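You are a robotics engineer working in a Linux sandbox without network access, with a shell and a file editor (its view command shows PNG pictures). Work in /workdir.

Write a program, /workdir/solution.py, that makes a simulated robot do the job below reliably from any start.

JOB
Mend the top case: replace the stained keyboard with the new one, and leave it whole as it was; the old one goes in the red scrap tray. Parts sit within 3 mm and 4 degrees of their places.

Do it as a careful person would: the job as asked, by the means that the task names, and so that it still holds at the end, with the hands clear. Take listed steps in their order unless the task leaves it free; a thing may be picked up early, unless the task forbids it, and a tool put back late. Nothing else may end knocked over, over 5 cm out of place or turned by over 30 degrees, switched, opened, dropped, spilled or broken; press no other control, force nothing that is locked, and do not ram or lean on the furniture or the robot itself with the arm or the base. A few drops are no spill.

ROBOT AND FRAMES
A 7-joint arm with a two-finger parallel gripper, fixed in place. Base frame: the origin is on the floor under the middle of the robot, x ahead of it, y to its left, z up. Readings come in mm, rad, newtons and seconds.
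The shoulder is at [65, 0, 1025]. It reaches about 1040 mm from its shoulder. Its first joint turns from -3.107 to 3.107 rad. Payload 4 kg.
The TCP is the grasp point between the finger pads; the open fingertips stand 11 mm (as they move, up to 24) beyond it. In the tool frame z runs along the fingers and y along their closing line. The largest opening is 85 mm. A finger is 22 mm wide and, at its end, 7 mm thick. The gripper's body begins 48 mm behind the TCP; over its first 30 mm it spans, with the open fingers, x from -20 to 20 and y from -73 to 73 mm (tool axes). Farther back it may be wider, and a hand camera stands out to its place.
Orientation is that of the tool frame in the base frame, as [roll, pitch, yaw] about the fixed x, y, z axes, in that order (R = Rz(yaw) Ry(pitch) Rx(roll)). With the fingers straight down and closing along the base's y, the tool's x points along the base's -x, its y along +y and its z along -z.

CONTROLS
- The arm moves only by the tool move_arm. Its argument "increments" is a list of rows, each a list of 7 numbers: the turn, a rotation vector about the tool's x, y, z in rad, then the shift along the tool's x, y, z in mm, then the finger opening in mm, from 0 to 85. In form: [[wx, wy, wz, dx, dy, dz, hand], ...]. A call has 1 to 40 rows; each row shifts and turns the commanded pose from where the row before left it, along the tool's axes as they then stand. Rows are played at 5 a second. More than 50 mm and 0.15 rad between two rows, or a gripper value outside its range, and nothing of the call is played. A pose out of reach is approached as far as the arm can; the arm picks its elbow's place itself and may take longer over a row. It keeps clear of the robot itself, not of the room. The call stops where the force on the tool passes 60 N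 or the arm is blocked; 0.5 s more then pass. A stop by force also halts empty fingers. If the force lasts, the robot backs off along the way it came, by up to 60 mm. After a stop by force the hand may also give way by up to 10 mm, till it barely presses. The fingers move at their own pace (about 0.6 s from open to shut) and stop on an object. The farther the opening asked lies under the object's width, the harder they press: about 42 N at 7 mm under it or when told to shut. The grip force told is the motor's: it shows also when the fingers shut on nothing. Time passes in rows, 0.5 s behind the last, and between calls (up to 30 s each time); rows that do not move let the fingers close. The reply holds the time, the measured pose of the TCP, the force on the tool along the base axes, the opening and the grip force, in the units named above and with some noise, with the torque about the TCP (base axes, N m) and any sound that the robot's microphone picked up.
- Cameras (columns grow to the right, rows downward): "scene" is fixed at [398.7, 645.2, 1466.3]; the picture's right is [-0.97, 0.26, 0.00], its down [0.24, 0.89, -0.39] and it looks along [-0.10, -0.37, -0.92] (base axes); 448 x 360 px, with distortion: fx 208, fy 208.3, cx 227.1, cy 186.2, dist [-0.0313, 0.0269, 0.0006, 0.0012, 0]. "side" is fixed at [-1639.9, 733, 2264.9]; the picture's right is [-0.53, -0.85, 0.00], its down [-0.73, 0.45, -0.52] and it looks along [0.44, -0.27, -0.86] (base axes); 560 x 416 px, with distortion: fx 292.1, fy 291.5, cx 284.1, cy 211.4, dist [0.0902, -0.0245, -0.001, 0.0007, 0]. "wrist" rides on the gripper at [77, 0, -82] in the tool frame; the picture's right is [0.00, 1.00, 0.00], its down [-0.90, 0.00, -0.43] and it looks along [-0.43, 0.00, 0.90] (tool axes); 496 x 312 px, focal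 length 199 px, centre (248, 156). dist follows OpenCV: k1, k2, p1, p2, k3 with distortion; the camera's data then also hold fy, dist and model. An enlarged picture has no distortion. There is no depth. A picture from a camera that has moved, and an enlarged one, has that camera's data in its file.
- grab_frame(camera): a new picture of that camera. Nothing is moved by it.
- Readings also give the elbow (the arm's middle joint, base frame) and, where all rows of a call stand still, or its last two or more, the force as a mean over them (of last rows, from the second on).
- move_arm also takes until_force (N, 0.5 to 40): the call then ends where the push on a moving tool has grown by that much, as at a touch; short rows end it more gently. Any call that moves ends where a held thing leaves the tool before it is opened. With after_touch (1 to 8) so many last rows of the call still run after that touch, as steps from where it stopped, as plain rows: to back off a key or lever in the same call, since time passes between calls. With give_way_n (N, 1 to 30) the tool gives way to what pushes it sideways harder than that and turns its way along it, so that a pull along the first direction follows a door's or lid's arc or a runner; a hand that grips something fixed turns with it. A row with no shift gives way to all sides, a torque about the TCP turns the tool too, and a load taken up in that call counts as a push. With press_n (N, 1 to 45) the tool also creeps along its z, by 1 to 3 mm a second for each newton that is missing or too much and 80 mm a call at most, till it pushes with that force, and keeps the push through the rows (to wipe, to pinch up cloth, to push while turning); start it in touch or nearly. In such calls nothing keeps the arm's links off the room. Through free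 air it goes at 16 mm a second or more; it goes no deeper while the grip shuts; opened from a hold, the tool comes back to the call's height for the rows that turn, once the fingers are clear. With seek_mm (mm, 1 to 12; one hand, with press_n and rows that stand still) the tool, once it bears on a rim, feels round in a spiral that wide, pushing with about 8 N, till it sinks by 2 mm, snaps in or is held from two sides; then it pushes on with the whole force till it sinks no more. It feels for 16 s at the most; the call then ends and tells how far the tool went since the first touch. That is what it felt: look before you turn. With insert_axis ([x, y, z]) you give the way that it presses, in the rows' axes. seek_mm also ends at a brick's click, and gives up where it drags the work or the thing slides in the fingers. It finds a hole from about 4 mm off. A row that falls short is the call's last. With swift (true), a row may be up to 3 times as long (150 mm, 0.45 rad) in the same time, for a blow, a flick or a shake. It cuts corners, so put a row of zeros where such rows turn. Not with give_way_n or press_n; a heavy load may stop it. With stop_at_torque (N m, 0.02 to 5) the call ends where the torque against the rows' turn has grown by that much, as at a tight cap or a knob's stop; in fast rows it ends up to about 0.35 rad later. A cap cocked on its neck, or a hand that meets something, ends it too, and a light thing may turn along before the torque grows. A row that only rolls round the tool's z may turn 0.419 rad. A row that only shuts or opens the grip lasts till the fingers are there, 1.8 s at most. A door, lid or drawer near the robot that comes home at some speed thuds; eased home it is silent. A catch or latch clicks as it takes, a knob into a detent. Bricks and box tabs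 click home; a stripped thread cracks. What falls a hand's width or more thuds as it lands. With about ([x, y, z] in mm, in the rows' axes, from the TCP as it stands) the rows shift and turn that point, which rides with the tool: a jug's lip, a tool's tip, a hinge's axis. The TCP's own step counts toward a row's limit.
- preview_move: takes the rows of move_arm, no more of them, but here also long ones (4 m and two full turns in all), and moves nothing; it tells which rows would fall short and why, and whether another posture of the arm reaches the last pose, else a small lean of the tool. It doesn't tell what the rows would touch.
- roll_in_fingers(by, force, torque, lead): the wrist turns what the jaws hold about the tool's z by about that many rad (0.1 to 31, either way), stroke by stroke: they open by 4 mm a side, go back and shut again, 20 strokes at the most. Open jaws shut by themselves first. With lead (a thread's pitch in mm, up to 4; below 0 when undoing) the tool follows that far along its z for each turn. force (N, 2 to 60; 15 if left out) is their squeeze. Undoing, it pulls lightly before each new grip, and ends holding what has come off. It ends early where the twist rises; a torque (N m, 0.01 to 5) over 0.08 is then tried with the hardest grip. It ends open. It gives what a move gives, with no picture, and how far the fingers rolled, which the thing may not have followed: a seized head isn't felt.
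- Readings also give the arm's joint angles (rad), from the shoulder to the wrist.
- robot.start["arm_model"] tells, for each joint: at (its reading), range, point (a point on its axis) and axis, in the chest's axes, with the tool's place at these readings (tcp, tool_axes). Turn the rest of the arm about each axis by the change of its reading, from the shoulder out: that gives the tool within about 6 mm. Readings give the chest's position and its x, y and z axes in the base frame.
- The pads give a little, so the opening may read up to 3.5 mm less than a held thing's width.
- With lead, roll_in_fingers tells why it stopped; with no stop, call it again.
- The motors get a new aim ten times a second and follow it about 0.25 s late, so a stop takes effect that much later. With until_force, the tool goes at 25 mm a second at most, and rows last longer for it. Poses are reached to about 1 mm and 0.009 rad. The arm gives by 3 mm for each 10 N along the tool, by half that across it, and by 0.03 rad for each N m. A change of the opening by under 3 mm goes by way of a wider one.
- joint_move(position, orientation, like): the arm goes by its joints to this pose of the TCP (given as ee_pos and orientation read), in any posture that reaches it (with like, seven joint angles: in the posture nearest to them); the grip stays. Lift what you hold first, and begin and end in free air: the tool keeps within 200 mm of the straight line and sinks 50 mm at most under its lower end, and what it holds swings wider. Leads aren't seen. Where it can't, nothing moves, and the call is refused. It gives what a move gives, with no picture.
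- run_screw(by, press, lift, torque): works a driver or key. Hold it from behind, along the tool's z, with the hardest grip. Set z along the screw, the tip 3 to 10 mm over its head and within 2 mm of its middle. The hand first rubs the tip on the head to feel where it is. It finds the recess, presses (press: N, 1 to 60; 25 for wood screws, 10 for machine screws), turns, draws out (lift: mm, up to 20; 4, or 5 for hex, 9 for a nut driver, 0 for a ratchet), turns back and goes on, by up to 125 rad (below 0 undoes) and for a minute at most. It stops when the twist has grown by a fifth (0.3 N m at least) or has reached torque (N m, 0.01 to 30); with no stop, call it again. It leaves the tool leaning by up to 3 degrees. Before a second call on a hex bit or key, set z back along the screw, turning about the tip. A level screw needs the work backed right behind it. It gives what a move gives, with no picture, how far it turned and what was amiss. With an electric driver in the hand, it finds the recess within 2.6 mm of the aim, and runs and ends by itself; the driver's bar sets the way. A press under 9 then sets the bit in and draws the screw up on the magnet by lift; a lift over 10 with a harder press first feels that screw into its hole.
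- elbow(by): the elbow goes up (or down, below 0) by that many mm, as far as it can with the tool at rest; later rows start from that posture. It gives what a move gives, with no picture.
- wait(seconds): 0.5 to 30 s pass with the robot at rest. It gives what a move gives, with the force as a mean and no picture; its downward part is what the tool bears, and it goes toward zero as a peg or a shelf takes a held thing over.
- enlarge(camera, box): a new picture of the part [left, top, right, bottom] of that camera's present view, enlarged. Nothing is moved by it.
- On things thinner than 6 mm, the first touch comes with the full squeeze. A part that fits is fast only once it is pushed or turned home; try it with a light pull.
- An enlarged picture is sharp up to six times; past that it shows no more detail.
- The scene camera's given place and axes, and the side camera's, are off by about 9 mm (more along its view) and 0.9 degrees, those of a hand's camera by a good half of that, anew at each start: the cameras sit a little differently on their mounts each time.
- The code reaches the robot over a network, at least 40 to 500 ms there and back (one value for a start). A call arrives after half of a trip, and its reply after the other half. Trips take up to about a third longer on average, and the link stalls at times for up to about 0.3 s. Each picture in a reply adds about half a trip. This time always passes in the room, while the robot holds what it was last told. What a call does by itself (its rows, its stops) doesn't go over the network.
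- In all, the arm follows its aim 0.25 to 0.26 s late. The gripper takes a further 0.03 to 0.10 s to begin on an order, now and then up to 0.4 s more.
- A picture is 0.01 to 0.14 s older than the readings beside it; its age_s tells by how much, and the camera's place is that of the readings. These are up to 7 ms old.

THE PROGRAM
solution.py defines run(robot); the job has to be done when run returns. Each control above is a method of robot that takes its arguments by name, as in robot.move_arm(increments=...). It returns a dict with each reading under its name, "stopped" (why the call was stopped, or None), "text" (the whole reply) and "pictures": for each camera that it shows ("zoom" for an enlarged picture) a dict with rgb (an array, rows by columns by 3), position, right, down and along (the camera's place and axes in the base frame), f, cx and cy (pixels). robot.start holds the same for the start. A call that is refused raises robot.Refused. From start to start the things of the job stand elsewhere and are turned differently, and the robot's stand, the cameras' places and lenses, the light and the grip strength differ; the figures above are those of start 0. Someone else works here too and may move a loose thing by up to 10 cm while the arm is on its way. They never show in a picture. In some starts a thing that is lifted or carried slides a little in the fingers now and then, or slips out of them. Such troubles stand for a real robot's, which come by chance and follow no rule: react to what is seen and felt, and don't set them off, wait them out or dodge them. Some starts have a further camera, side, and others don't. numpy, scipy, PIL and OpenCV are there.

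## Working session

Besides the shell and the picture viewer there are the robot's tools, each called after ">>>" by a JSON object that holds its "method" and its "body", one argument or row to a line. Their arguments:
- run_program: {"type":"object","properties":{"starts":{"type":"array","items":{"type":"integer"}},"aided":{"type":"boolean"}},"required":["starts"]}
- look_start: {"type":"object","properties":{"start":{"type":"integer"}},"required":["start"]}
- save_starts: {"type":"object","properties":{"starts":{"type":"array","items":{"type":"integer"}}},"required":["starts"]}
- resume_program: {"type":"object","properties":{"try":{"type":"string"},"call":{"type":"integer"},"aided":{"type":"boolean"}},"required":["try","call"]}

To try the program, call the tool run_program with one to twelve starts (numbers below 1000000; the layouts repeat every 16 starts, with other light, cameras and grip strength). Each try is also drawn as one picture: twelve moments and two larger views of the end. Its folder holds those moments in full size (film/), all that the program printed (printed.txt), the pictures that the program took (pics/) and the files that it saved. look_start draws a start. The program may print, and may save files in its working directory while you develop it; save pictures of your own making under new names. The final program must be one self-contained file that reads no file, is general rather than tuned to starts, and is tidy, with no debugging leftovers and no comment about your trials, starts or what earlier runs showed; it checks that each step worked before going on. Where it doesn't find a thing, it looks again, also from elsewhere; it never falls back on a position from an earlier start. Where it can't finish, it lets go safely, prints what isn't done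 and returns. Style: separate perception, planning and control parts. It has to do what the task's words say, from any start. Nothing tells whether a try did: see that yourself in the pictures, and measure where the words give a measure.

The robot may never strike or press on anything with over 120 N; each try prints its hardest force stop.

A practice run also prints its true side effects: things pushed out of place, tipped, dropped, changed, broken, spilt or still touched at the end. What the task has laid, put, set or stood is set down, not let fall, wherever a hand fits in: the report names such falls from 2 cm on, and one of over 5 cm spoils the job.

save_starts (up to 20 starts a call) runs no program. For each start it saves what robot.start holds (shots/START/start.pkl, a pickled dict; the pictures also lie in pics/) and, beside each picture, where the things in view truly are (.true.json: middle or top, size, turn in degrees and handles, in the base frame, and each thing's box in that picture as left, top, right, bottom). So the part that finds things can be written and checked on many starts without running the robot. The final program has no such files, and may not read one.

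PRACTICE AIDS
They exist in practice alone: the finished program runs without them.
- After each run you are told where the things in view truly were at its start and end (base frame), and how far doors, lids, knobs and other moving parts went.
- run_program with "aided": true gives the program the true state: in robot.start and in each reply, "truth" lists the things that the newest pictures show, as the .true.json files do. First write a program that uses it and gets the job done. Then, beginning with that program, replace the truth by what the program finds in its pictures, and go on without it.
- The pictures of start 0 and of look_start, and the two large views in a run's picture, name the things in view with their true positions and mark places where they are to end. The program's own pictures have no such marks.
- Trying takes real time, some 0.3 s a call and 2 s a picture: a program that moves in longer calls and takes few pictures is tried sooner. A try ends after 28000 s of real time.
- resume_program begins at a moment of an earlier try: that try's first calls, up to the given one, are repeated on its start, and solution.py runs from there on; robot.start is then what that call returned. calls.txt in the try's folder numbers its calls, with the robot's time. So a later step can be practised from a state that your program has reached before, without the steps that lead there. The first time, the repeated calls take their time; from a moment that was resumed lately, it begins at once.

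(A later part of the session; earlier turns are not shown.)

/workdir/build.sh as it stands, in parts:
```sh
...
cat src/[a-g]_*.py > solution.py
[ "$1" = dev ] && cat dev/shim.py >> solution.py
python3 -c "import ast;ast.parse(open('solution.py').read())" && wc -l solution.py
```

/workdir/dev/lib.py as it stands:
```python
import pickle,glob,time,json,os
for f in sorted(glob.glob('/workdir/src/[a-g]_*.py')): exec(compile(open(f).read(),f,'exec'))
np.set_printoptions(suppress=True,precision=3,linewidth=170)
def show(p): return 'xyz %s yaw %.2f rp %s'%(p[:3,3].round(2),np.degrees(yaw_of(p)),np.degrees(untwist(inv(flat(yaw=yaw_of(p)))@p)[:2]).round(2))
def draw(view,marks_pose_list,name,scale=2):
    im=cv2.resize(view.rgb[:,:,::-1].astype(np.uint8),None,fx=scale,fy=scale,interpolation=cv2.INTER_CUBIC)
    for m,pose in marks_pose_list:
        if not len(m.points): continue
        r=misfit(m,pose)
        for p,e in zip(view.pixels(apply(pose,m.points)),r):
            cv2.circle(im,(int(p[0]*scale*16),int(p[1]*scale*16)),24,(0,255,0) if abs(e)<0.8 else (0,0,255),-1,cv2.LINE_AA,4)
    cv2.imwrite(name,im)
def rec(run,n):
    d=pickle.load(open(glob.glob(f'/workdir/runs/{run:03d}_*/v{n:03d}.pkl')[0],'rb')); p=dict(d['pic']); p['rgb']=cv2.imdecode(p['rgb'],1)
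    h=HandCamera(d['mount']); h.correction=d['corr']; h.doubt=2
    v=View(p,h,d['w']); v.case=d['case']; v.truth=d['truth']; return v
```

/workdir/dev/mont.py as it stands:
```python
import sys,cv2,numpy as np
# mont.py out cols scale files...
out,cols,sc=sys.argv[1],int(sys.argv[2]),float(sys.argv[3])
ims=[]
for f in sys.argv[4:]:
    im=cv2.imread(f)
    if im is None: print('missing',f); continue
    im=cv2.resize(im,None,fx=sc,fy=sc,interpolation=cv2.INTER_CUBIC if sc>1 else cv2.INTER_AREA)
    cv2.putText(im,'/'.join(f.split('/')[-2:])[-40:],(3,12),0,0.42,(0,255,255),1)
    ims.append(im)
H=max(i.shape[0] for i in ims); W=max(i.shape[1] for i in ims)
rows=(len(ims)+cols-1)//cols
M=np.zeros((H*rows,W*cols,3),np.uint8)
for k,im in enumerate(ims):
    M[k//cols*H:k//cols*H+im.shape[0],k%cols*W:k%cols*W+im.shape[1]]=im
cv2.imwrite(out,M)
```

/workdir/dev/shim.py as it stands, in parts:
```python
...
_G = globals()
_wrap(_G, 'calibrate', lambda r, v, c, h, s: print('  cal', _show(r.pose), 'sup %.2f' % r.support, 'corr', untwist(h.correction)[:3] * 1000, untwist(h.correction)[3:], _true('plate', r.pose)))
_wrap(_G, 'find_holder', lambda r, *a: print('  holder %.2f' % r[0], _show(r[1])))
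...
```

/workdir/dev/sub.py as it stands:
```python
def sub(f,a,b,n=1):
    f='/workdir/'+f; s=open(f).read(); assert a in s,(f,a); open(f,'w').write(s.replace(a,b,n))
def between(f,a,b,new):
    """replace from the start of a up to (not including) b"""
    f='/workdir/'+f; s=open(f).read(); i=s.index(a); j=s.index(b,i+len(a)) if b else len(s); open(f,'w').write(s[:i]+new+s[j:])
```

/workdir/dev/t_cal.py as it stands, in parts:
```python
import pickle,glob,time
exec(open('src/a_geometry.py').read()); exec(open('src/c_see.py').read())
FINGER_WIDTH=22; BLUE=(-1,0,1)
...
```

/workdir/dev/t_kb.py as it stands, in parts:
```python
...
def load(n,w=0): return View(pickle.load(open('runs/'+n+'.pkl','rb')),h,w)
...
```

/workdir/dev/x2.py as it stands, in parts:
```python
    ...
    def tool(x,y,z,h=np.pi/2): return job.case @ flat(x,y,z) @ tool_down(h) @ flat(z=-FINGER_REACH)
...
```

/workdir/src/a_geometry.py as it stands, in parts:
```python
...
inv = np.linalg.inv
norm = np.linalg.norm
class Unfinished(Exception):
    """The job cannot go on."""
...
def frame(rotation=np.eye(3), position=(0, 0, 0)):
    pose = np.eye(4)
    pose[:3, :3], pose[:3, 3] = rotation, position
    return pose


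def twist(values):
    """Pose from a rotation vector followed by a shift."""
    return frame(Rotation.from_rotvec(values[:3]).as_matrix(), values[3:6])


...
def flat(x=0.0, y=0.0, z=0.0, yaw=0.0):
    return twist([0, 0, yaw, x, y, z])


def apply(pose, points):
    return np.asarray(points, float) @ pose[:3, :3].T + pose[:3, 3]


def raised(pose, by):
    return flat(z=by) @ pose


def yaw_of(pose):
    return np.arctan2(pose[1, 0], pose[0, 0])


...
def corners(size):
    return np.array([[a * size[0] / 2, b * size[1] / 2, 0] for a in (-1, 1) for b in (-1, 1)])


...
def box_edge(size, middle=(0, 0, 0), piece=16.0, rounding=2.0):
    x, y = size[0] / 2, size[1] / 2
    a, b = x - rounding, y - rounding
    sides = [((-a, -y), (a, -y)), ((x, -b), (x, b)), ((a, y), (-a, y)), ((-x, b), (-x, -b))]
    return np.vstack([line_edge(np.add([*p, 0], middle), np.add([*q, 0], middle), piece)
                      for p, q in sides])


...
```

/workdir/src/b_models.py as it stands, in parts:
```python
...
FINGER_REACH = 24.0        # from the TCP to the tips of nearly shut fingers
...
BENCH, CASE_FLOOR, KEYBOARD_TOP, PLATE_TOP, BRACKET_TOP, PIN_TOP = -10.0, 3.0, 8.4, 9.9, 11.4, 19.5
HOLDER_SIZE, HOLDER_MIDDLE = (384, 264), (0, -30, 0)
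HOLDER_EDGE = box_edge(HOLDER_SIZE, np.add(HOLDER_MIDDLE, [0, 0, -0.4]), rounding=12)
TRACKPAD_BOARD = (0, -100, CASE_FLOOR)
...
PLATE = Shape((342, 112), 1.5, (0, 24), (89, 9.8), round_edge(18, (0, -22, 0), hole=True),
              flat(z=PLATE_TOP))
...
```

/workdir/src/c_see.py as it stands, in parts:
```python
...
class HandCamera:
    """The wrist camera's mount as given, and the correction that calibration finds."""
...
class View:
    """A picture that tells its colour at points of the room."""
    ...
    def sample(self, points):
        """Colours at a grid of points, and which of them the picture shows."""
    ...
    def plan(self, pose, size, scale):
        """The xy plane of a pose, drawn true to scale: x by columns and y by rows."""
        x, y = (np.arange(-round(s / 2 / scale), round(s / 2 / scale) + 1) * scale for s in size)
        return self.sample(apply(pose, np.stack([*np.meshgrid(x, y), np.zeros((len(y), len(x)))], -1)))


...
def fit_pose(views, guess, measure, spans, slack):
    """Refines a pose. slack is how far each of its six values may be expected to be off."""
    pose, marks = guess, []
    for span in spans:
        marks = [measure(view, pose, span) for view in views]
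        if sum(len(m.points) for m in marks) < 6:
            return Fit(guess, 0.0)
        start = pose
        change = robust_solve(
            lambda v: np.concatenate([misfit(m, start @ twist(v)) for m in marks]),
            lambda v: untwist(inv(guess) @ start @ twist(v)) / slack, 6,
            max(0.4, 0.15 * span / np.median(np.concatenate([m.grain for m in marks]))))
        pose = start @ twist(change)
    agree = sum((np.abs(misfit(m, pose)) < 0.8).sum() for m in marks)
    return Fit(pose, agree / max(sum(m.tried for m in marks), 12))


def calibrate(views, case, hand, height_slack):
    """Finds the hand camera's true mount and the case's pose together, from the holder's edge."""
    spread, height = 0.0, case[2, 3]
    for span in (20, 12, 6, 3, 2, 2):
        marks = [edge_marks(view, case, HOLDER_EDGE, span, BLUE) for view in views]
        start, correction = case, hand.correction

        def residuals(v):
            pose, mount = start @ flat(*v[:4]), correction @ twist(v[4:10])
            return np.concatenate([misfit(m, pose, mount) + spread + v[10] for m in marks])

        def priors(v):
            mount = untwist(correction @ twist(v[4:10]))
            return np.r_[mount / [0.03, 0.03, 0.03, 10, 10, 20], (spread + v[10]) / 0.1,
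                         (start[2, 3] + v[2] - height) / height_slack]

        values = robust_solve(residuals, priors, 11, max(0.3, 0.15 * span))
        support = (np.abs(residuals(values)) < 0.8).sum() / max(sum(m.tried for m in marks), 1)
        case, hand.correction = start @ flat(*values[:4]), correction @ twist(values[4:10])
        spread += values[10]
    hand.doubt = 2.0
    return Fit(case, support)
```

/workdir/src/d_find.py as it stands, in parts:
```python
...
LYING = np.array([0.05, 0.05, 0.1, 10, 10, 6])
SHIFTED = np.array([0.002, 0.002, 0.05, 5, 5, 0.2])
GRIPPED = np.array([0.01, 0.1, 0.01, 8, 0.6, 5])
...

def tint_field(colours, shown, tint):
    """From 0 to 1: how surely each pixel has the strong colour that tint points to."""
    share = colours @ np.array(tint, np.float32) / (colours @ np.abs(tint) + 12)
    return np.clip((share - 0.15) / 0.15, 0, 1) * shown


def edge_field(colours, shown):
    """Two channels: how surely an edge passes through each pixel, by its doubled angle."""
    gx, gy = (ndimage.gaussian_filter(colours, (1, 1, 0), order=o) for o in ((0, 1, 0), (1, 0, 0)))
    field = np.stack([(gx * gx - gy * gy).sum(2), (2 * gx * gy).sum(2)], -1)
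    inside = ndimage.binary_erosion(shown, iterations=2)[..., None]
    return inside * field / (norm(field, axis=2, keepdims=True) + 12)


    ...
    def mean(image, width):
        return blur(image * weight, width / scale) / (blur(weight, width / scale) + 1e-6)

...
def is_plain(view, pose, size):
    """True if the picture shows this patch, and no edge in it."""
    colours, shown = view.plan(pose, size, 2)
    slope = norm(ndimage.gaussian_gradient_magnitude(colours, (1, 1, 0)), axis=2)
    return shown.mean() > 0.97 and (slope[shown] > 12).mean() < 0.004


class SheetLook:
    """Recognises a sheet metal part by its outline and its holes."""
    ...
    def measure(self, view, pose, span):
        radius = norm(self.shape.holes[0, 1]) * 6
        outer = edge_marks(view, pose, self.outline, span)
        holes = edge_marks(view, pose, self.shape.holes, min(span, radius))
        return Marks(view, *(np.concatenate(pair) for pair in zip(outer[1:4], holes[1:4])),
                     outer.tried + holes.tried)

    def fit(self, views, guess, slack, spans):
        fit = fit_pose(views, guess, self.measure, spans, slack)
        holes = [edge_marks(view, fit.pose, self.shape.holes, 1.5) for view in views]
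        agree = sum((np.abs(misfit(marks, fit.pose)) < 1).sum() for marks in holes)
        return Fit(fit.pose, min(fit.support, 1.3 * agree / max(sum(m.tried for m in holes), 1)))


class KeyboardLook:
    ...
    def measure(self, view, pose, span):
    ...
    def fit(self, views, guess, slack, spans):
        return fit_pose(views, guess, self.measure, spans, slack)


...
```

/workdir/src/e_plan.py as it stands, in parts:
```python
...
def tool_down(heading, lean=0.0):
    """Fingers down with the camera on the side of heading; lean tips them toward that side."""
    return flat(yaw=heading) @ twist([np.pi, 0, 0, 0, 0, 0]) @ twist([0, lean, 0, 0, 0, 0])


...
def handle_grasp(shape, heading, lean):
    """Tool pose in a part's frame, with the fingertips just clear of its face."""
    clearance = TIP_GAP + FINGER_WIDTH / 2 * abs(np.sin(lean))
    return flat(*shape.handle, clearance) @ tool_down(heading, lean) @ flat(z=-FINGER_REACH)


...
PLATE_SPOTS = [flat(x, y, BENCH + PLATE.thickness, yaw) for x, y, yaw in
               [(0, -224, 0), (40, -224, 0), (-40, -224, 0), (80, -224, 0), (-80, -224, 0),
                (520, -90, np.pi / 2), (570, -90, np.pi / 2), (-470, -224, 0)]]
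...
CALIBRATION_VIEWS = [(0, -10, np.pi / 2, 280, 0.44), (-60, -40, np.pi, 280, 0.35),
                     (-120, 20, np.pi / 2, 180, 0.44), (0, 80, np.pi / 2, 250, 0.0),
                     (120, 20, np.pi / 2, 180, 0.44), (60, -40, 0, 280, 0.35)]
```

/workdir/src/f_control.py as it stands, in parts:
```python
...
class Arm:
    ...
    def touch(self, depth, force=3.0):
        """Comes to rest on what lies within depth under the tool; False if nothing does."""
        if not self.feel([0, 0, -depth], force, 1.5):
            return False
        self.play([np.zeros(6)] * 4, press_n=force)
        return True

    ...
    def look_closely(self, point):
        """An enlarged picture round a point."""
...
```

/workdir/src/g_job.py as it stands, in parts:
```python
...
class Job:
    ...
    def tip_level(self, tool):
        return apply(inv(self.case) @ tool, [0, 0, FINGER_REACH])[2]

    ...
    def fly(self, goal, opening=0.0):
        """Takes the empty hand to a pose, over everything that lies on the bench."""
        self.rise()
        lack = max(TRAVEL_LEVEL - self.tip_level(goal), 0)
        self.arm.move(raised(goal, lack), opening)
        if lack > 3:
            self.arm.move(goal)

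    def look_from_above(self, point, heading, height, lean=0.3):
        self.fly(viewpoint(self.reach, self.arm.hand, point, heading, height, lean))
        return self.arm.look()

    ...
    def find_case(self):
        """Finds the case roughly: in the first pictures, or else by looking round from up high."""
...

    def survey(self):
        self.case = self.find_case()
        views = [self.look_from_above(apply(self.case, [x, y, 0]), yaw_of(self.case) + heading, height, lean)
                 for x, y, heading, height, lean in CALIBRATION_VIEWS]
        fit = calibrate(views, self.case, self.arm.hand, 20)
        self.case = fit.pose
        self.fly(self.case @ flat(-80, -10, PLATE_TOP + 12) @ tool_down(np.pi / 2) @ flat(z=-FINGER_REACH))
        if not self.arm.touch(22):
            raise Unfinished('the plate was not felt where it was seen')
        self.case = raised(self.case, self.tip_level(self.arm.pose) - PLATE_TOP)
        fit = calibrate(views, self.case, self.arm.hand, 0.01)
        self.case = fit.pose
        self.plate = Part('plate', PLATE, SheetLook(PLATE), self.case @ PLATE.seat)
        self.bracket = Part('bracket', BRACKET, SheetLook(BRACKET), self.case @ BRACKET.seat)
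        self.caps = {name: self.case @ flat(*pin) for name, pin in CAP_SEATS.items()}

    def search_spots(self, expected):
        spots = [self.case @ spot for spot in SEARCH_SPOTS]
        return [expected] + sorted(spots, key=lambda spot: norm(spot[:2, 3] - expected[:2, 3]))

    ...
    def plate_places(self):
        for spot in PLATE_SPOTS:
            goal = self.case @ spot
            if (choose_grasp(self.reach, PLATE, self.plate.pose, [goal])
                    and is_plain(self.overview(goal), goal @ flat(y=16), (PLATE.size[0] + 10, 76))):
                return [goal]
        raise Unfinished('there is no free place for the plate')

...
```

```bash
cd /workdir && python3 - <<'EOF'
exec(open('/workdir/dev/sub.py').read())
sub('src/d_find.py',"""    slope = norm(ndimage.gaussian_gradient_magnitude(colours, (1, 1, 0)), axis=2)
""","""    slope = norm(np.concatenate(gradients(colours), 2), axis=2)
""")
sub('src/d_find.py',"""    gx, gy = (ndimage.gaussian_filter(colours, (1, 1, 0), order=o) for o in ((0, 1, 0), (1, 0, 0)))
""","""    gx, gy = gradients(colours)
""")
sub('src/d_find.py',"""def tint_field(""","""def gradients(colours):
    return [ndimage.gaussian_filter(colours, (1, 1, 0), order=o) for o in ((0, 1, 0), (1, 0, 0))]


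def tint_field(""")
EOF
cat > /tmp/e.py <<'EOF'
exec(open('/workdir/dev/lib.py').read())
v=rec(11,20); g=v.case@PLATE_SPOTS[0]@flat(y=16); c,s=v.plan(g,(352,76),2); sl=norm(np.concatenate(gradients(c),2),axis=2); print(s.mean(),np.percentile(sl,[50,90,99,100]),is_plain(v,g,(352,76)))
s,c=0.4301,0.9028; M=frame(np.array([[0,1,0],[-c,0,-s],[-s,0,c]]).T,[77,0,-82])
h=HandCamera(M); h.correction=twist([-5.3e-3,-8e-4,5.2e-3,-2.59,2.93,-13.74]); h.doubt=2
a=View(pickle.load(open('runs/004_start1/heldz.pkl','rb')),h,12)
print(M.round(4)); print(rec(11,27).hand.mount.round(4))
for k,v in enumerate([a,rec(11,9),rec(11,8)]):
    v.hand.mount=M
    t=v.tool; v.behind_gripper=lambda p:np.zeros(p.shape[:-1],bool)
    pl=t@frame(np.array([[0,1,0],[0,0,1],[1,0,0]]).T,[11,0,15])
    col,sh=v.plan(pl,(50,30),0.05); im=np.ascontiguousarray(np.clip(col*sh[...,None],0,255).astype(np.uint8)[::-1,:,::-1])
    for y in range(-20,21,2): cv2.line(im,(500+y*20,100),(500+y*20,140 if y else 400),(0,255,0),1)
    for z in (23,24,25): cv2.line(im,(100,300-(z-15)*20),(250,300-(z-15)*20),(0,0,255),1);cv2.line(im,(750,300-(z-15)*20),(900,300-(z-15)*20),(0,0,255),1)
    cv2.imwrite(f'/tmp/q{k}.png',im)
EOF
python3 /tmp/e.py; python3 dev/mont.py /tmp/m.png 2 1 /tmp/q?.png
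```

```text
1.0 [ 1.252  4.899 11.746 12.849] False
[[  0.     -0.903  -0.43   77.   ]
 [  1.      0.      0.      0.   ]
 [  0.     -0.43    0.903 -82.   ]
 [  0.      0.      0.      1.   ]]
[[  0.     -0.902  -0.432  77.064]
 [  1.      0.001  -0.001   0.197]
 [  0.001  -0.432   0.902 -81.887]
 [  0.      0.      0.      1.   ]]
```

View /tmp/m.png

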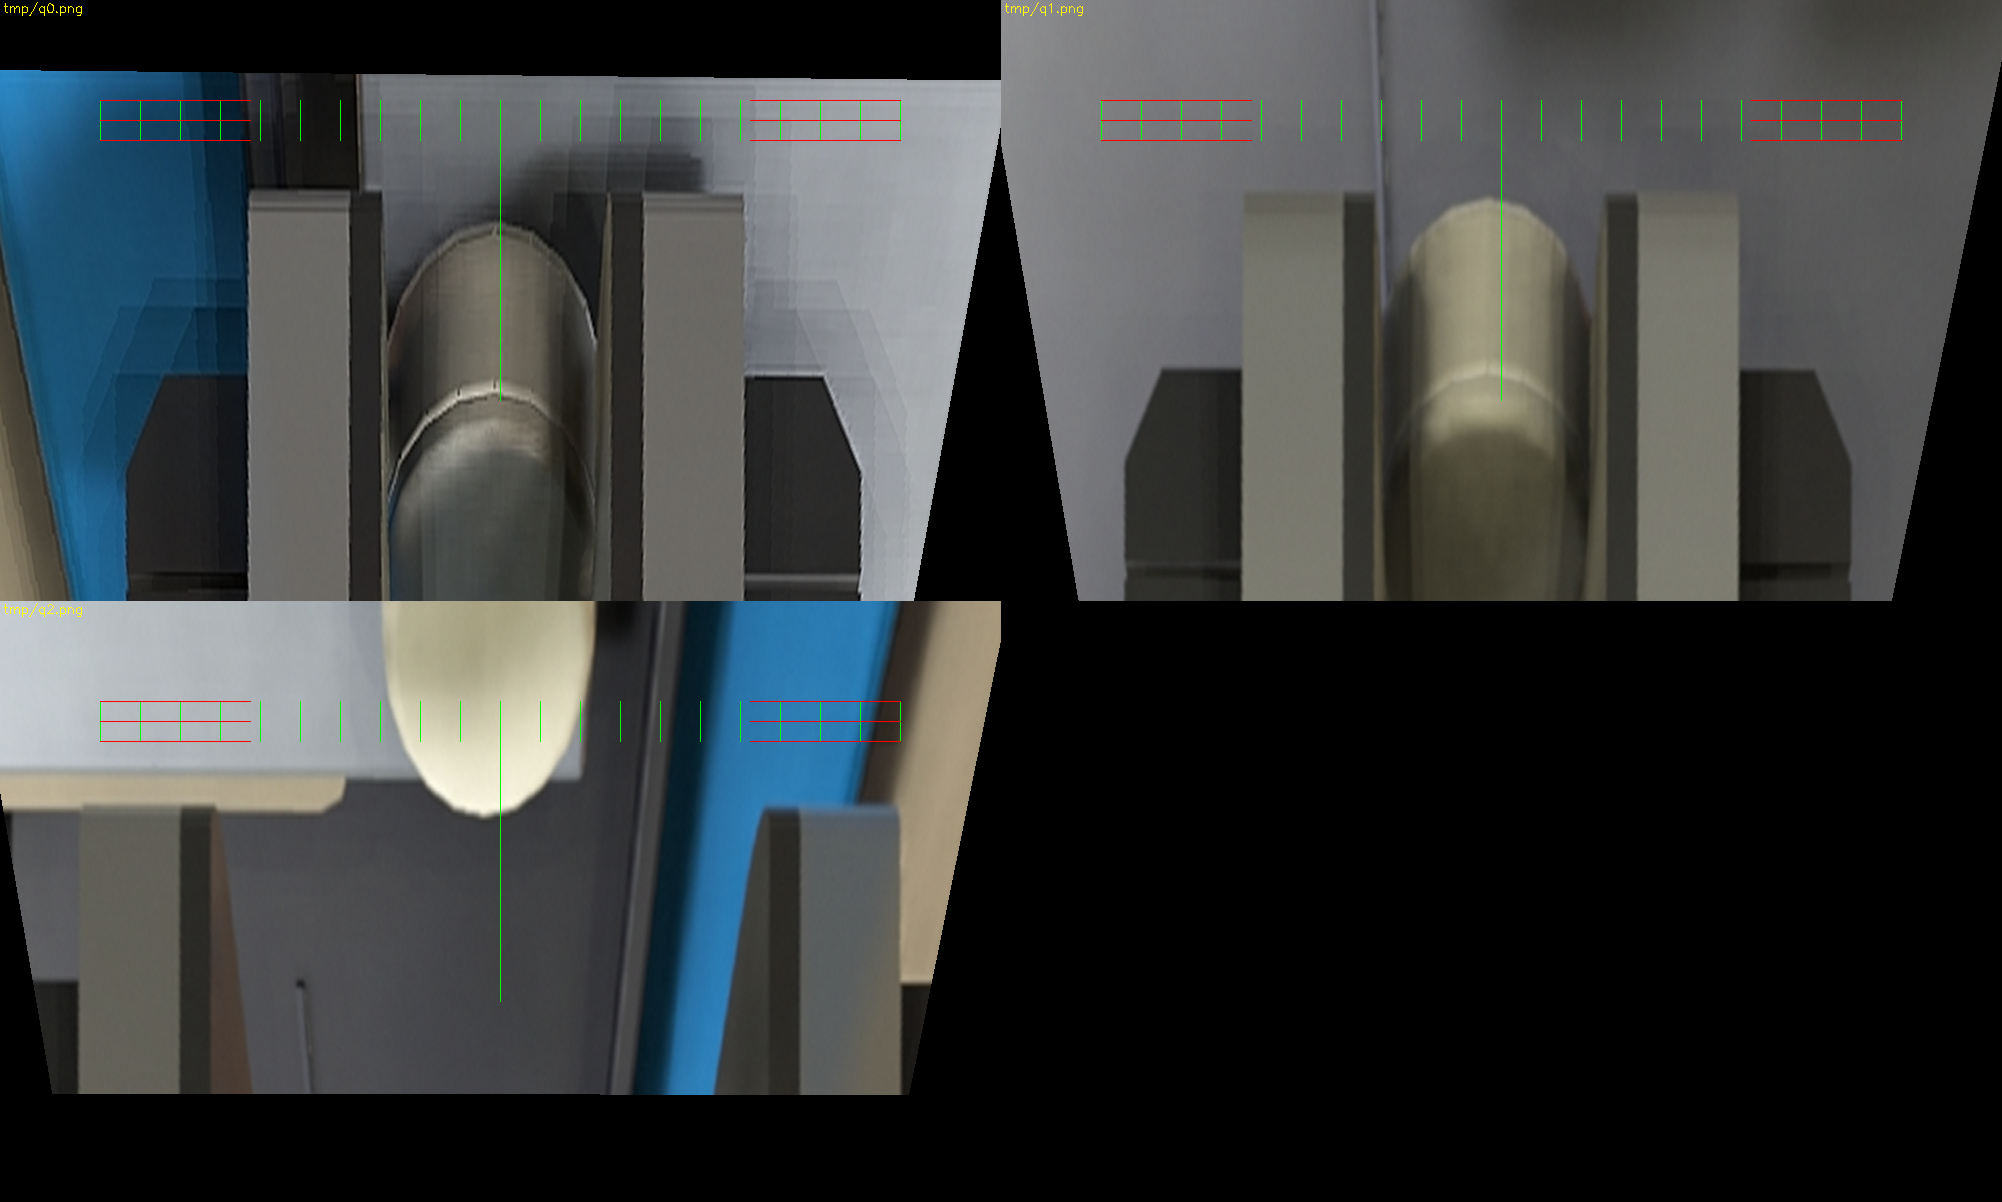

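```bash
cd /workdir && python3 - <<'EOF'
exec(open('/workdir/dev/sub.py').read())
sub('src/d_find.py',"(slope[shown] > 12)","(slope[shown] > 16)")
sub('src/g_job.py',"goal @ flat(y=16), (PLATE.size[0] + 10, 76)","goal @ flat(y=13), (PLATE.size[0] + 10, 70)")
sub('src/b_models.py',"HOLDER_EDGE = box_edge(HOLDER_SIZE, np.add(HOLDER_MIDDLE, [0, 0, -0.4]), rounding=12)",
"HOLDER_EDGE = box_edge(HOLDER_SIZE, np.add(HOLDER_MIDDLE, [0, 0, -0.4]), piece=10, rounding=8)")
between('src/g_job.py','    def survey','        self.plate = Part','''    def survey(self):
        """Calibrates the hand camera on the holder, and measures the case's height by touch."""
        arm = self.arm
        self.case = self.find_case()
        whole, close = [], []
        for x, y, heading, height, lean in CALIBRATION_VIEWS:
            view = self.look_from_above(apply(self.case, [x, y, 0]), yaw_of(self.case) + heading, height, lean)
            spots = apply(self.case, corners(np.subtract(HOLDER_SIZE, 20)) + HOLDER_MIDDLE)
            whole.append(view)
            close += [arm.look_closely(spot) for spot in spots[view.sample(spots)[1]]]
        self.case = calibrate(whole, self.case, arm.hand, (20, 12, 6, 3, 2), 20).pose
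        self.fly(self.case @ flat(-80, -10, PLATE_TOP + 12) @ tool_down(np.pi / 2) @ flat(z=-FINGER_REACH))
        if not arm.touch(22):
            raise Unfinished('the plate was not felt where it was seen')
        self.case = raised(self.case, self.tip_level(arm.pose) - PLATE_TOP)
        self.case, support = calibrate(close, self.case, arm.hand, (4, 2, 1), 0.01)
        if support < 0.5:
            raise Unfinished('the holder could not be measured')
''')
sub('src/c_see.py','def calibrate(views, case, hand, height_slack):','def calibrate(views, case, hand, spans, height_slack):')
sub('src/c_see.py','for span in (20, 12, 6, 3, 2, 2):','for span in spans:')
sub('dev/shim.py','lambda r, v, c, h, s:','lambda r, v, c, h, *s:')
EOF
./build.sh dev; cat > dev/log.sh <<'EOF'
#!/bin/sh
grep -v "#.*w [0-9.]*  $" /workdir/runs/$(printf %03d $1)_*/printed.txt | sed "s/stopped in row \([0-9]*\): the force on the tool changed[a-z ]*/STOP\1/; s/'until_force': //" | cut -c1-200
EOF
chmod +x dev/log.sh
```

```text
1235 solution.py
```

>>> {"method": "run_program", "body": {
  "starts": [2],
  "aided": true
}}

```text
start 2: the program ran to its end; ended at 519 s after 354 calls; force stops 0; side effects: none; picture: runs/012_start2/film.png
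truly, at the start (base frame, mm): new keyboard middle [192.0, 685.0, 751.0], turned -113.0 degrees; backing plate middle [449.0, 506.0, 764.0], turned -45.0 degrees; steel bracket middle [341.0, 614.0, 765.0], turned -45.0 degrees; retaining cap middle [534.0, 359.0, 766.0], turned -45.0 degrees; retaining cap middle [596.0, 421.0, 766.0], turned -45.0 degrees; stained keyboard middle [449.0, 506.0, 764.0], turned -45.0 degrees; red scrap tray top [624.0, 252.0, 744.0], turned -55.0 degrees
truly, at the end (base frame, mm): new keyboard middle [448.0, 507.0, 764.0], turned -45.0 degrees; backing plate middle [449.0, 507.0, 764.0], turned -45.0 degrees; steel bracket middle [341.0, 614.0, 765.0], turned -45.0 degrees; retaining cap middle [302.0, 591.0, 769.0], turned -44.0 degrees; retaining cap middle [364.0, 653.0, 769.0], turned -44.0 degrees; retaining cap middle [534.0, 359.0, 766.0], turned -45.0 degrees; retaining cap middle [596.0, 421.0, 767.0], turned -44.0 degrees; stained keyboard middle [624.0, 252.0, 755.0], turned -146.0 degrees; red scrap tray top [624.0, 252.0, 744.0], turned -55.0 degrees; leaflet middle [662.0, 699.0, 873.0], turned -49.0 degrees; red scrap tray middle [624.0, 252.0, 752.0], turned -55.0 degrees
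truly, parts that move: brown mailer right inner wall turns from 90 (shut) to 0 (open) degrees: 0 at the start, 0 to 0 on the way, 0 at the end; brown mailer right wall top turns from 90 (shut) to 0 (open) degrees: 0 at the start, 0 to 0 on the way, 0 at the end; brown mailer right outer wall turns from 90 (shut) to 0 (open) degrees: 0 at the start, 0 to 0 on the way, 0 at the end; brown mailer right back ear turns from 90 (shut) to 0 (open) degrees: 0 at the start, 0 to 0 on the way, 0 at the end; brown mailer right front ear turns from 90 (shut) to 0 (open) degrees: -0 at the start, -0 to -0 on the way, -0 at the end
 | true-est xy [-0.2  1.1] yaw -0.3 tilt 1 z [781.0, 794.0]
  v64 gauge bracket True sup 1.00 handle [ 0.59 -0.44 24.86] x [1000.   -5.   17.] y [   -5. -1000.    -0.] | true-est xy [ 1.1 -0.3] yaw -0.7 tilt 1 z [778.0, 792.0]
      #271 t410 {'until_force': 4} tip [-145.87   -0.21   24.9 ] F [0.1, -0.4, -1.2] w 12.0  
      #272 t412 {'until_force': 4} tip [-145.73   -0.09   12.4 ] F [-0.1, 0.5, 1.1] w 12.0 stopped in row 9: the force on the tool changed by as much a 
  lower bracket 0.17 [0.49 0.17 0.17] y0.19 rp[0.11 0.06]
  v65 recognise 0.88 [-153.25    0.51   10.49] y89.97 rp[-2.41  0.02]
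  located bracket [-153.25    0.51   10.49] y89.97 rp[-2.41  0.02] | true-est xy [ 0.9 -0.4] yaw 0.0 tilt 0 z [760.0, 771.0]
near left cap [-0.46  1.5   0.01] 0.75
      #282 t429 {'until_force': 4} tip [-108.18  -79.79    5.  ] F [0.1, 0.2, 0.4] w 28.2  
   gripped [-0.06  0.46 15.  ] [ 0.  -0.2 -0.1]
      #285 t434 {'until_force': 30} tip [-108.25  -80.57   19.9 ] F [0.3, -0.3, -0.6] w 12.4  
      #290 t440 {'until_force': 14} tip [-163.75  -43.51   14.9 ] F [-1.4, -3.3, 9.1] w 12.4  
near left cap rests at [0.28 0.4  0.9 ] False
far left cap [-0.91 -0.28  0.  ] 0.7
      #303 t454 {'until_force': 4} tip [-146.07  -83.32    4.9 ] F [0.1, -0.2, -0.6] w 27.6  
   gripped [ 0.06  0.62 14.9 ] [ 0. -0. -0.]
      #307 t459 {'until_force': 30} tip [-146.43  -81.82   19.4 ] F [-0.3, 0.3, -0.7] w 12.8  
      #313 t468 {'until_force': 14} tip [-163.66   44.1    14.9 ] F [-1.2, -3.7, 7.1] w 12.8  
far left cap rests at [0.37 0.18 1.  ] False
far right cap [-0.98  0.15  0.  ] 0.7
      #323 t480 {'until_force': 4} tip [145.16 -81.47   4.7 ] F [0.2, 0.0, -0.1] w 27.5  
   gripped [-0.37 -0.27 14.7 ] [-0.1 -0.2 -0.1]
      #325 t484 {'until_force': 30} tip [145.52 -81.54  19.  ] F [0.2, 0.0, -0.1] w 12.5  
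      #330 t491 {'until_force': 14} tip [164.42  44.58  12.9 ] F [-1.7, -2.6, 7.4] w 12.5  
far right cap rests at [0.41 0.18 0.8 ] False
near right cap [ 0.19 -0.21  0.  ] 0.75
      #340 t502 {'until_force': 4} tip [108.81 -82.5    5.1 ] F [0.6, 0.5, 0.3] w 27.7  
   gripped [ 0.26 -0.63 15.1 ] [ 0.  -0.4 -0.1]
      #342 t505 {'until_force': 30} tip [108.1  -82.17  19.9 ] F [0.5, 0.2, 0.1] w 12.3  
      #348 t513 {'until_force': 14} tip [164.54 -43.86  13.4 ] F [-2.7, -2.3, 9.3] w 12.3  
near right cap rests at [0.55 0.42 0.9 ] False
      #349 t514 {} tip [164.82 -43.37  13.7 ] F [-0.44, -0.27, -0.07] w 15.6  ['heard: snap']
END clock 519.4 calls 354 views 74 cpu 28
```

```bash
cd /workdir && dev/log.sh 12
```

```text
  holder 0.58 [431.2 490.8 750. ] y134.00 rp[0. 0.]
  holder 0.39 [425.2 484.8 750. ] y136.00 rp[0. 0.]
  holder 0.49 [431.13 486.56 750.  ] y134.00 rp[0. 0.]
  cal [448.12 505.73 748.95] y-45.03 rp[0. 0.] sup 0.96 corr [-2.16  3.53  0.65] [-2.69  2.01  4.95] | true-est xy [0.9 0.3] yaw 0.0 tilt 0 z [758.0, 770.0]
      #30 t39 {3.0} tip [-79.76 -10.65  10.55] F [-0.2, 0.3, 1.5] w 0.0 STOP10
  cal [448.18 505.74 749.6 ] y-44.99 rp[0. 0.] sup 0.87 corr [-1.5   3.4  -0.43] [-2.61  2.2   4.7 ] | true-est xy [0.8 0.3] yaw -0.0 tilt 0 z [758.0, 770.0]
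near right cap [ 0.27 -0.54 -0.01] 0.45
   gripped [-0.05 -0.05 15.5 ] [-0.4  1.  -0.7]
      #43 t56 {30} tip [163.71 -43.6   27.3 ] F [-0.5, 0.3, -0.5] w 12.3  ['heard: pop']
      #50 t64 {3} tip [108.65 -82.08   5.6 ] F [-0.3, 0.0, 0.0] w 12.3 STOP11
near right cap rests at [ 0.6  -0.17  0.1 ] False
far right cap [ 0.29 -0.41  0.02] 0.8
   gripped [-0.27 -0.07 15.6 ] [ 0.1 -1.3 -0.7]
      #59 t76 {30} tip [165.32  43.35  26.6 ] F [0.7, 0.1, 0.2] w 12.5  ['heard: pop']
      #64 t83 {3} tip [145.37 -81.33   5.8 ] F [0.4, -1.0, 1.0] w 12.5 STOP11
far right cap rests at [-0.62  0.35  0.2 ] False
far left cap [ 0.06 -0.75 -0.03] 0.7
   gripped [ 0.14 -0.32 14.7 ] [-0.5  0.1 -0. ]
      #75 t97 {30} tip [-163.25   42.55   28.  ] F [0.1, 0.5, -0.1] w 12.2  ['heard: pop']
      #82 t106 {3} tip [-146.17  -82.52    4.5 ] F [-0.3, -0.4, 0.0] w 12.2 STOP11
far left cap rests at [-0.18 -0.4  -0.2 ] False
near left cap [-0.27 -1.79  0.  ] 0.25
   gripped [ 0.37 -0.8  15.3 ] [-0.1  0.6 -0.5]
      #92 t118 {30} tip [-164.67  -46.62   28.5 ] F [0.2, -0.5, 0.0] w 12.4  ['heard: pop']
      #97 t124 {3} tip [-107.85  -82.34    5.  ] F [-0.3, -0.8, 1.2] w 12.4 STOP12
near left cap rests at [ 0.17  0.07 -0.3 ] False
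  grasp (array([ 0., -0., -1.]), array([1., 0., 0.]), '[ 104.  -123.     4.5] y180.00 rp[0. 0.]')
      #104 t134 {3.0} tip [-146.79    0.21   11.2 ] F [0.4, 0.6, 0.8] w 27.4 STOP8
  v27 pick bracket True [-153.    0.   11.] y90.00 rp[0. 0.]
  v28 gauge bracket True sup 1.00 handle [ 0.25 -0.62 25.51] x [1000.   -1.   -1.] y [   -1. -1000.    -0.] | true-est xy [ 1.  -0.2] yaw -0.0 tilt 0 z [782.0, 794.0]
  v29 gauge bracket True sup 1.00 handle [ 0.27 -0.69 25.71] x [1000.    1.   -8.] y [    1. -1000.    -0.] | true-est xy [1.1 0.3] yaw 0.2 tilt 1 z [780.0, 792.0]
  v30 gauge bracket True sup 0.81 handle [-0.25 -0.45 25.3 ] x [1000.   -3.    7.] y [   -3. -1000.     0.] | true-est xy [-0.4  0.9] yaw -0.1 tilt 0 z [781.0, 793.0]
      #119 t155 {4} tip [ 103.51 -115.18    5.4 ] F [-0.5, -0.8, 0.3] w 11.8 STOP10
  lower bracket -0.41 [ 0.24 -0.37 -0.41] y0.06 rp[-0.11  0.2 ]
  v31 recognise 0.80 [ 103.01 -123.29    5.16] y179.79 rp[ 0.2  -1.69]
  located bracket [ 103.01 -123.29    5.16] y179.79 rp[ 0.2  -1.69] | true-est xy [0.1 1.3] yaw 0.2 tilt 0 z [753.0, 764.0]
  grasp (array([ 0.,  0., -1.]), array([-1.,  0.,  0.]), '[   0.  -224.    -8.5] y-0.00 rp[0. 0.]')
  v32 plain True [   0.  -211.    -8.5] y-0.00 rp[0. 0.]
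  grasp (array([ 0.,  0., -1.]), array([-1.,  0.,  0.]), '[   0.  -224.    -8.5] y-0.00 rp[0. 0.]')
      #130 t185 {3.0} tip [ 0.21 24.63  9.7 ] F [-0.1, -0.1, 0.3] w 28.1 STOP8
  v32 pick plate True [-0.   0.   9.7] y-0.00 rp[0. 0.]
  v33 gauge plate True sup 0.97 handle [-2.28 -0.83 25.5 ] x [-1000.    -7.     9.] y [  -7. 1000.   -5.] | true-est xy [0.5 1.1] yaw 0.2 tilt 0 z [782.0, 793.0]
  v34 gauge plate True sup 0.95 handle [-2.58 -0.96 25.78] x [-1000.   -10.    13.] y [ -10. 1000.   -3.] | true-est xy [0.1 1.3] yaw 0.3 tilt 1 z [779.0, 795.0]
  v35 gauge plate True sup 0.84 handle [-1.77 -0.42 24.8 ] x [-1000.     1.    -4.] y [   1. 1000.   -5.] | true-est xy [-0.2  0.6] yaw 0.2 tilt 1 z [779.0, 796.0]
      #148 t207 {4} tip [  -1.79 -199.64   -7.7 ] F [0.5, 0.1, 0.1] w 11.8 STOP9
  lower plate -0.03 [ 0.09 -0.06 -0.03] y0.27 rp[0.08 0.01]
  v36 recognise 0.89 [  -2.34 -224.37   -9.24] y0.32 rp[ 0.14 -0.81]
  located plate [  -2.34 -224.37   -9.24] y0.32 rp[ 0.14 -0.81] | true-est xy [ 2.1 -0.7] yaw -0.3 tilt 0 z [740.0, 751.0]
  v38 tray ('1.00', '[303.55 -56.02  13.78] y-100.45 rp[0. 0.]') [{'name': 'red scrap tray', 'top': [624.0, 252.0, 744.0], 'size': [146.0, 340.0], 'yaw': -55.0}] [623.26 251.52 763.38] y-145.44 rp[0. 
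  grasp (array([ 0.,  0., -1.]), array([-1.,  0.,  0.]), '[303.55 -56.02  -0.82] y-100.45 rp[0. 0.]')
      #161 t236 {3.0} tip [ -0.62 -22.11   8.4 ] F [0.3, -0.4, -0.1] w 28.2 STOP8
  v38 pick stained keyboard True [-0.   0.   8.4] y-0.00 rp[0. 0.]
  v39 gauge stained keyboard True sup 1.00 handle [-0.97 -0.26 25.32] x [-1000.     2.     7.] y [   2. 1000.   -0.] | true-est xy [-0.2  0.5] yaw -0.0 tilt 0 z [781.0, 803.0]
  v40 gauge stained keyboard True sup 1.00 handle [-0.97 -0.27 25.33] x [-1000.     2.     7.] y [   2. 1000.   -1.] | true-est xy [-0.3 -0. ] yaw 0.0 tilt 0 z [780.0, 802.0]
  v41 gauge stained keyboard True sup 1.00 handle [-0.97 -0.27 25.32] x [-1000.     2.     7.] y [   2. 1000.   -1.] | true-est xy [-0.4  0.4] yaw 0.1 tilt 1 z [780.0, 804.0]
  v42 gauge stained keyboard True sup 1.00 handle [-0.99 -0.24 25.36] x [-1000.     2.     8.] y [   2. 1000.   -1.] | true-est xy [ 1. -0.] yaw 0.1 tilt 0 z [780.0, 803.0]
  v43 gauge stained keyboard True sup 1.00 handle [-1.   -0.22 25.38] x [-1000.     2.     7.] y [   2. 1000.   -1.] | true-est xy [0.9 0.1] yaw 0.5 tilt 0 z [780.0, 803.0]
      #180 t262 {4} tip [282.67 -50.38   0.8 ] F [0.8, 1.1, 0.5] w 12.2 STOP9
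  lower stained keyboard 0.24 [-0.77  0.23  0.24] y0.04 rp[-0.01  0.11]
  v44 recognise 1.00 [304.12 -54.97  -0.94] y-100.54 rp[-0.1  -0.18]
  located stained keyboard [304.12 -54.97  -0.94] y-100.54 rp[-0.1  -0.18] | true-est xy [-0.4  0.1] yaw -0.5 tilt 0 z [744.0, 765.0]
  v45 recognise 1.00 [-307.49  -54.73   -4.51] y-68.37 rp[-0.21  0.09]
  v46 recognise 1.00 [-307.46  -54.26   -4.54] y-68.38 rp[-0.3   0.08]
  located new keyboard [-307.46  -54.26   -4.54] y-68.38 rp[-0.3   0.08] | true-est xy [-0.4  0.3] yaw 0.4 tilt 0 z [740.0, 761.0]
  grasp (array([ 0.,  0., -1.]), array([-1.,  0.,  0.]), '[-0.   0.   8.4] y-0.00 rp[0. 0.]')
      #195 t294 {3.0} tip [-327.53  -62.51   -4.6 ] F [-0.2, -1.3, 0.7] w 28.0 STOP8
  v47 pick new keyboard True [-307.48  -54.65   -4.7 ] y-68.35 rp[-0.26  0.09]
  v48 gauge new keyboard True sup 1.00 handle [ 0.   -0.15 25.15] x [-1000.    -0.    -1.] y [  -0. 1000.   -5.] | true-est xy [ 0.7 -0. ] yaw 0.3 tilt 0 z [781.0, 803.0]
  v49 gauge new keyboard True sup 1.00 handle [-0.01 -0.16 25.23] x [-1000.    -0.    -0.] y [  -0. 1000.   -6.] | true-est xy [-0.1 -0.1] yaw 0.2 tilt 0 z [781.0, 803.0]
  v50 gauge new keyboard True sup 1.00 handle [-0.01 -0.17 25.26] x [-1000.    -0.    -0.] y [  -0. 1000.   -6.] | true-est xy [0.3 1. ] yaw 0.3 tilt 0 z [780.0, 802.0]
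  v51 gauge new keyboard True sup 1.00 handle [-0.   -0.17 25.31] x [-1000.     0.     0.] y [   0. 1000.   -6.] | true-est xy [-0.2  1.2] yaw 0.2 tilt 0 z [780.0, 803.0]
  v52 gauge new keyboard True sup 1.00 handle [ 0.   -0.18 25.32] x [-1000.     0.    -0.] y [   0. 1000.   -6.] | true-est xy [-0.4  0.2] yaw -0.3 tilt 0 z [781.0, 803.0]
      #215 t320 {4} tip [  0.04 -21.38   9.7 ] F [0.2, -1.0, -0.4] w 12.2 STOP9
  lower new keyboard 0.03 [-0.03  0.43  0.03] y0.15 rp[0.12 0.17]
  v53 recognise 1.00 [-0.98  0.58  8.39] y0.18 rp[-0.14  0.07]
  located new keyboard [-0.98  0.58  8.39] y0.18 rp[-0.14  0.07] | true-est xy [0.1 0.2] yaw -0.2 tilt 0 z [753.0, 774.0]
  v54 recognise 0.96 [  -2.17 -224.49   -9.56] y0.28 rp[-0.13 -0.83]
  located plate [  -2.17 -224.49   -9.56] y0.28 rp[-0.13 -0.83] | true-est xy [ 2.1 -0.5] yaw -0.3 tilt 0 z [740.0, 751.0]
  grasp (array([ 0.,  0., -1.]), array([-1.,  0.,  0.]), '[-0.   0.   9.9] y-0.00 rp[0. 0.]')
      #228 t342 {3.0} tip [  -0.04 -200.11   -8.5 ] F [0.4, 0.4, 0.7] w 27.9 STOP7
  v55 pick plate True [   0.39 -224.33   -8.54] y0.57 rp[-0.15 -0.8 ]
  v56 gauge plate True sup 0.84 handle [-0.24 -0.45 24.89] x [-1000.     1.    13.] y [   1. 1000.   -4.] | true-est xy [0.3 0.5] yaw -0.4 tilt 0 z [781.0, 793.0]
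  v57 gauge plate True sup 0.87 handle [-0.14 -0.48 24.87] x [-1000.     2.    14.] y [   1. 1000.   -7.] | true-est xy [0.3 0.1] yaw -0.5 tilt 0 z [779.0, 794.0]
  v58 gauge plate True sup 1.00 handle [-0.08 -0.68 24.91] x [-1000.    -1.    18.] y [  -2. 1000.   -8.] | true-est xy [0.8 1.2] yaw -0.2 tilt 0 z [781.0, 793.0]
      #243 t361 {4} tip [ 0.17 24.91 11.1 ] F [-1.0, -0.2, 0.3] w 11.9 STOP9
  lower plate 0.22 [0.29 0.23 0.22] y0.07 rp[0.19 0.08]
  v59 recognise 0.86 [-0.42  1.59 10.62] y0.01 rp[0.38 0.05]
  located plate [-0.42  1.59 10.62] y0.01 rp[0.38 0.05] | true-est xy [-0.  -0.2] yaw -0.0 tilt 0 z [758.0, 770.0]
  v60 recognise 0.82 [ 102.62 -123.27    4.55] y179.94 rp[-0.25 -0.39]
  located bracket [ 102.62 -123.27    4.55] y179.94 rp[-0.25 -0.39] | true-est xy [0.4 1. ] yaw 0.0 tilt 0 z [753.0, 764.0]
  grasp (array([ 0., -0., -1.]), array([1., 0., 0.]), '[-153.     0.    11.4] y90.00 rp[0. 0.]')
      #256 t391 {3.0} tip [ 103.65 -115.56    4.4 ] F [0.0, -0.5, 1.1] w 27.9 STOP8
  v61 pick bracket True [ 103.5  -122.91    4.27] y-179.96 rp[-0.25 -0.38]
  v62 gauge bracket True sup 0.73 handle [ 0.27 -0.32 24.94] x [1000.   -7.   17.] y [   -7. -1000.    -0.] | true-est xy [-0.   0.5] yaw -0.3 tilt 0 z [781.0, 793.0]
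  v63 gauge bracket True sup 0.77 handle [ 0.27 -0.26 24.86] x [1000.   -8.   24.] y [   -8. -1000.    -0.] | true-est xy [-0.2  1.1] yaw -0.3 tilt 1 z [781.0, 794.0]
  v64 gauge bracket True sup 1.00 handle [ 0.59 -0.44 24.86] x [1000.   -5.   17.] y [   -5. -1000.    -0.] | true-est xy [ 1.1 -0.3] yaw -0.7 tilt 1 z [778.0, 792.0]
      #272 t412 {4} tip [-145.73   -0.09   12.4 ] F [-0.1, 0.5, 1.1] w 12.0 STOP9
  lower bracket 0.17 [0.49 0.17 0.17] y0.19 rp[0.11 0.06]
  v65 recognise 0.88 [-153.25    0.51   10.49] y89.97 rp[-2.41  0.02]
  located bracket [-153.25    0.51   10.49] y89.97 rp[-2.41  0.02] | true-est xy [ 0.9 -0.4] yaw 0.0 tilt 0 z [760.0, 771.0]
near left cap [-0.46  1.5   0.01] 0.75
   gripped [-0.06  0.46 15.  ] [ 0.  -0.2 -0.1]
near left cap rests at [0.28 0.4  0.9 ] False
far left cap [-0.91 -0.28  0.  ] 0.7
   gripped [ 0.06  0.62 14.9 ] [ 0. -0. -0.]
far left cap rests at [0.37 0.18 1.  ] False
far right cap [-0.98  0.15  0.  ] 0.7
   gripped [-0.37 -0.27 14.7 ] [-0.1 -0.2 -0.1]
far right cap rests at [0.41 0.18 0.8 ] False
near right cap [ 0.19 -0.21  0.  ] 0.75
   gripped [ 0.26 -0.63 15.1 ] [ 0.  -0.4 -0.1]
near right cap rests at [0.55 0.42 0.9 ] False
      #349 t514 {} tip [164.82 -43.37  13.7 ] F [-0.44, -0.27, -0.07] w 15.6  ['heard: snap']
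END clock 519.4 calls 354 views 74 cpu 28
```

View /workdir/runs/012_start2/film.png

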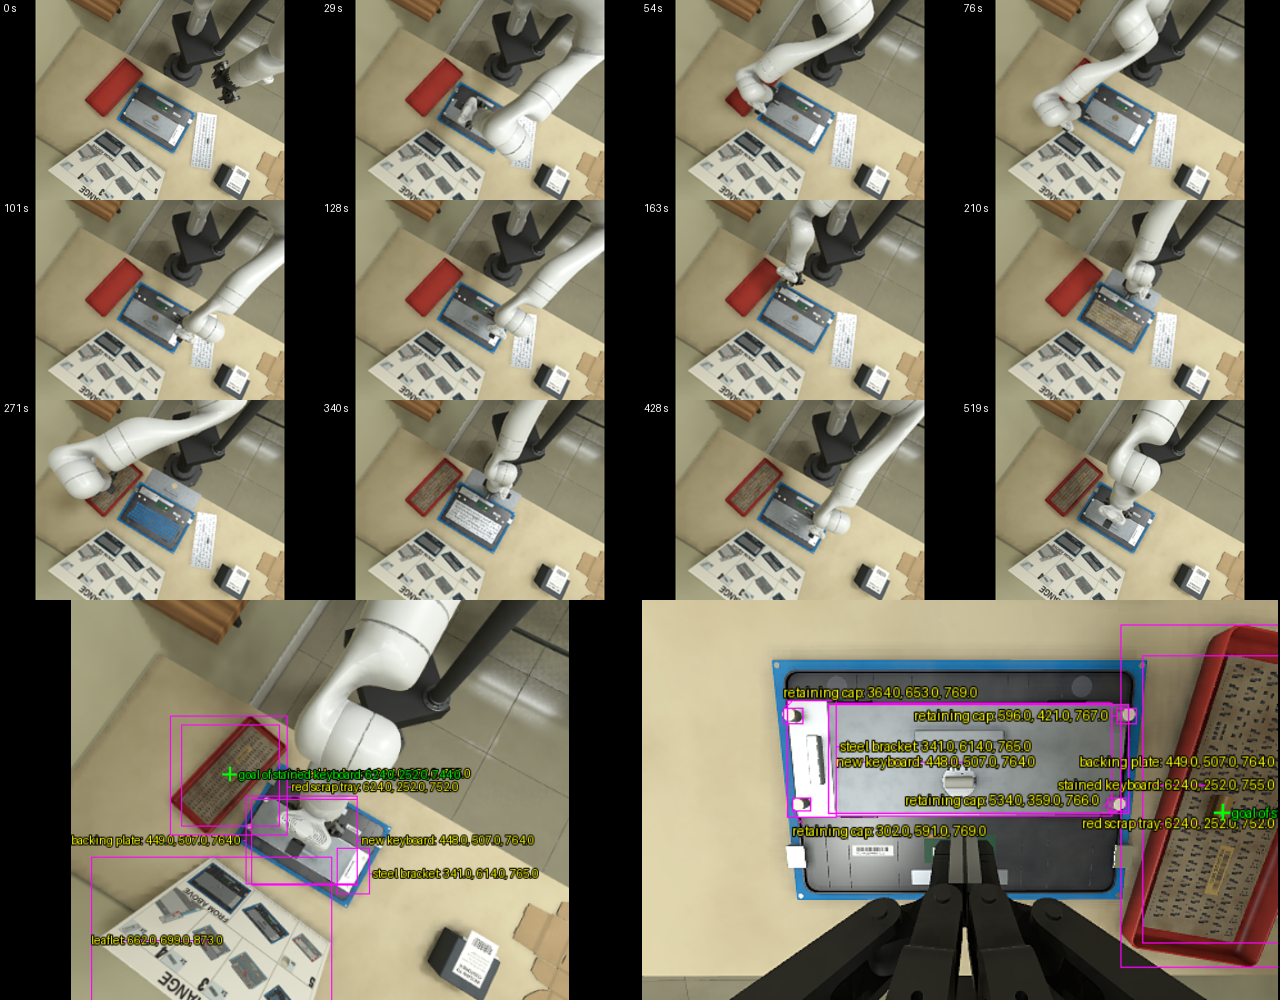

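```bash
cd /workdir && cat > /tmp/e.py <<'EOF'
exec(open('/workdir/dev/lib.py').read())
L=SheetLook(PLATE)
G=inv(handle_grasp(PLATE,np.pi,0))
for n,g,sl in [(33,None,GRIPPED),(35,None,GRIPPED),(36,PLATE_SPOTS[0],LYING),(55,PLATE_SPOTS[0],SHIFTED),(58,None,GRIPPED),(59,PLATE.seat,LYING)]:
    v=rec(12,n); g=v.tool@G if g is None else v.case@g
    f=L.fit([v],g,sl,(5,2.5,1.5)); print(n,show(inv(g)@f.pose),f.support)
    draw(v,[(L.measure(v,f.pose,1.5),f.pose)],f'/tmp/q{n}.png',2)
EOF
rm /tmp/q*.png; python3 /tmp/e.py; python3 dev/mont.py /tmp/m.png 2 1 /tmp/q??.png
```

```text
33 xyz [ 2.14 -0.85 -0.14] yaw -0.40 rp [0.25 0.55] 0.9736842105263158
35 xyz [ 1.78 -0.33  0.61] yaw 0.16 rp [ 0.27 -0.25] 0.868421052631579
36 xyz [-2.34 -0.37 -0.74] yaw 0.32 rp [ 0.14 -0.81] 0.8875
55 xyz [-0.06 -0.05 -0.16] yaw 0.70 rp [ 0.02 -0.04] 0.8
58 xyz [ 0.05 -0.65  0.33] yaw -0.12 rp [0.28 1.06] 1.0
59 xyz [-0.42  1.59  0.72] yaw 0.01 rp [0.38 0.05] 0.8625
```

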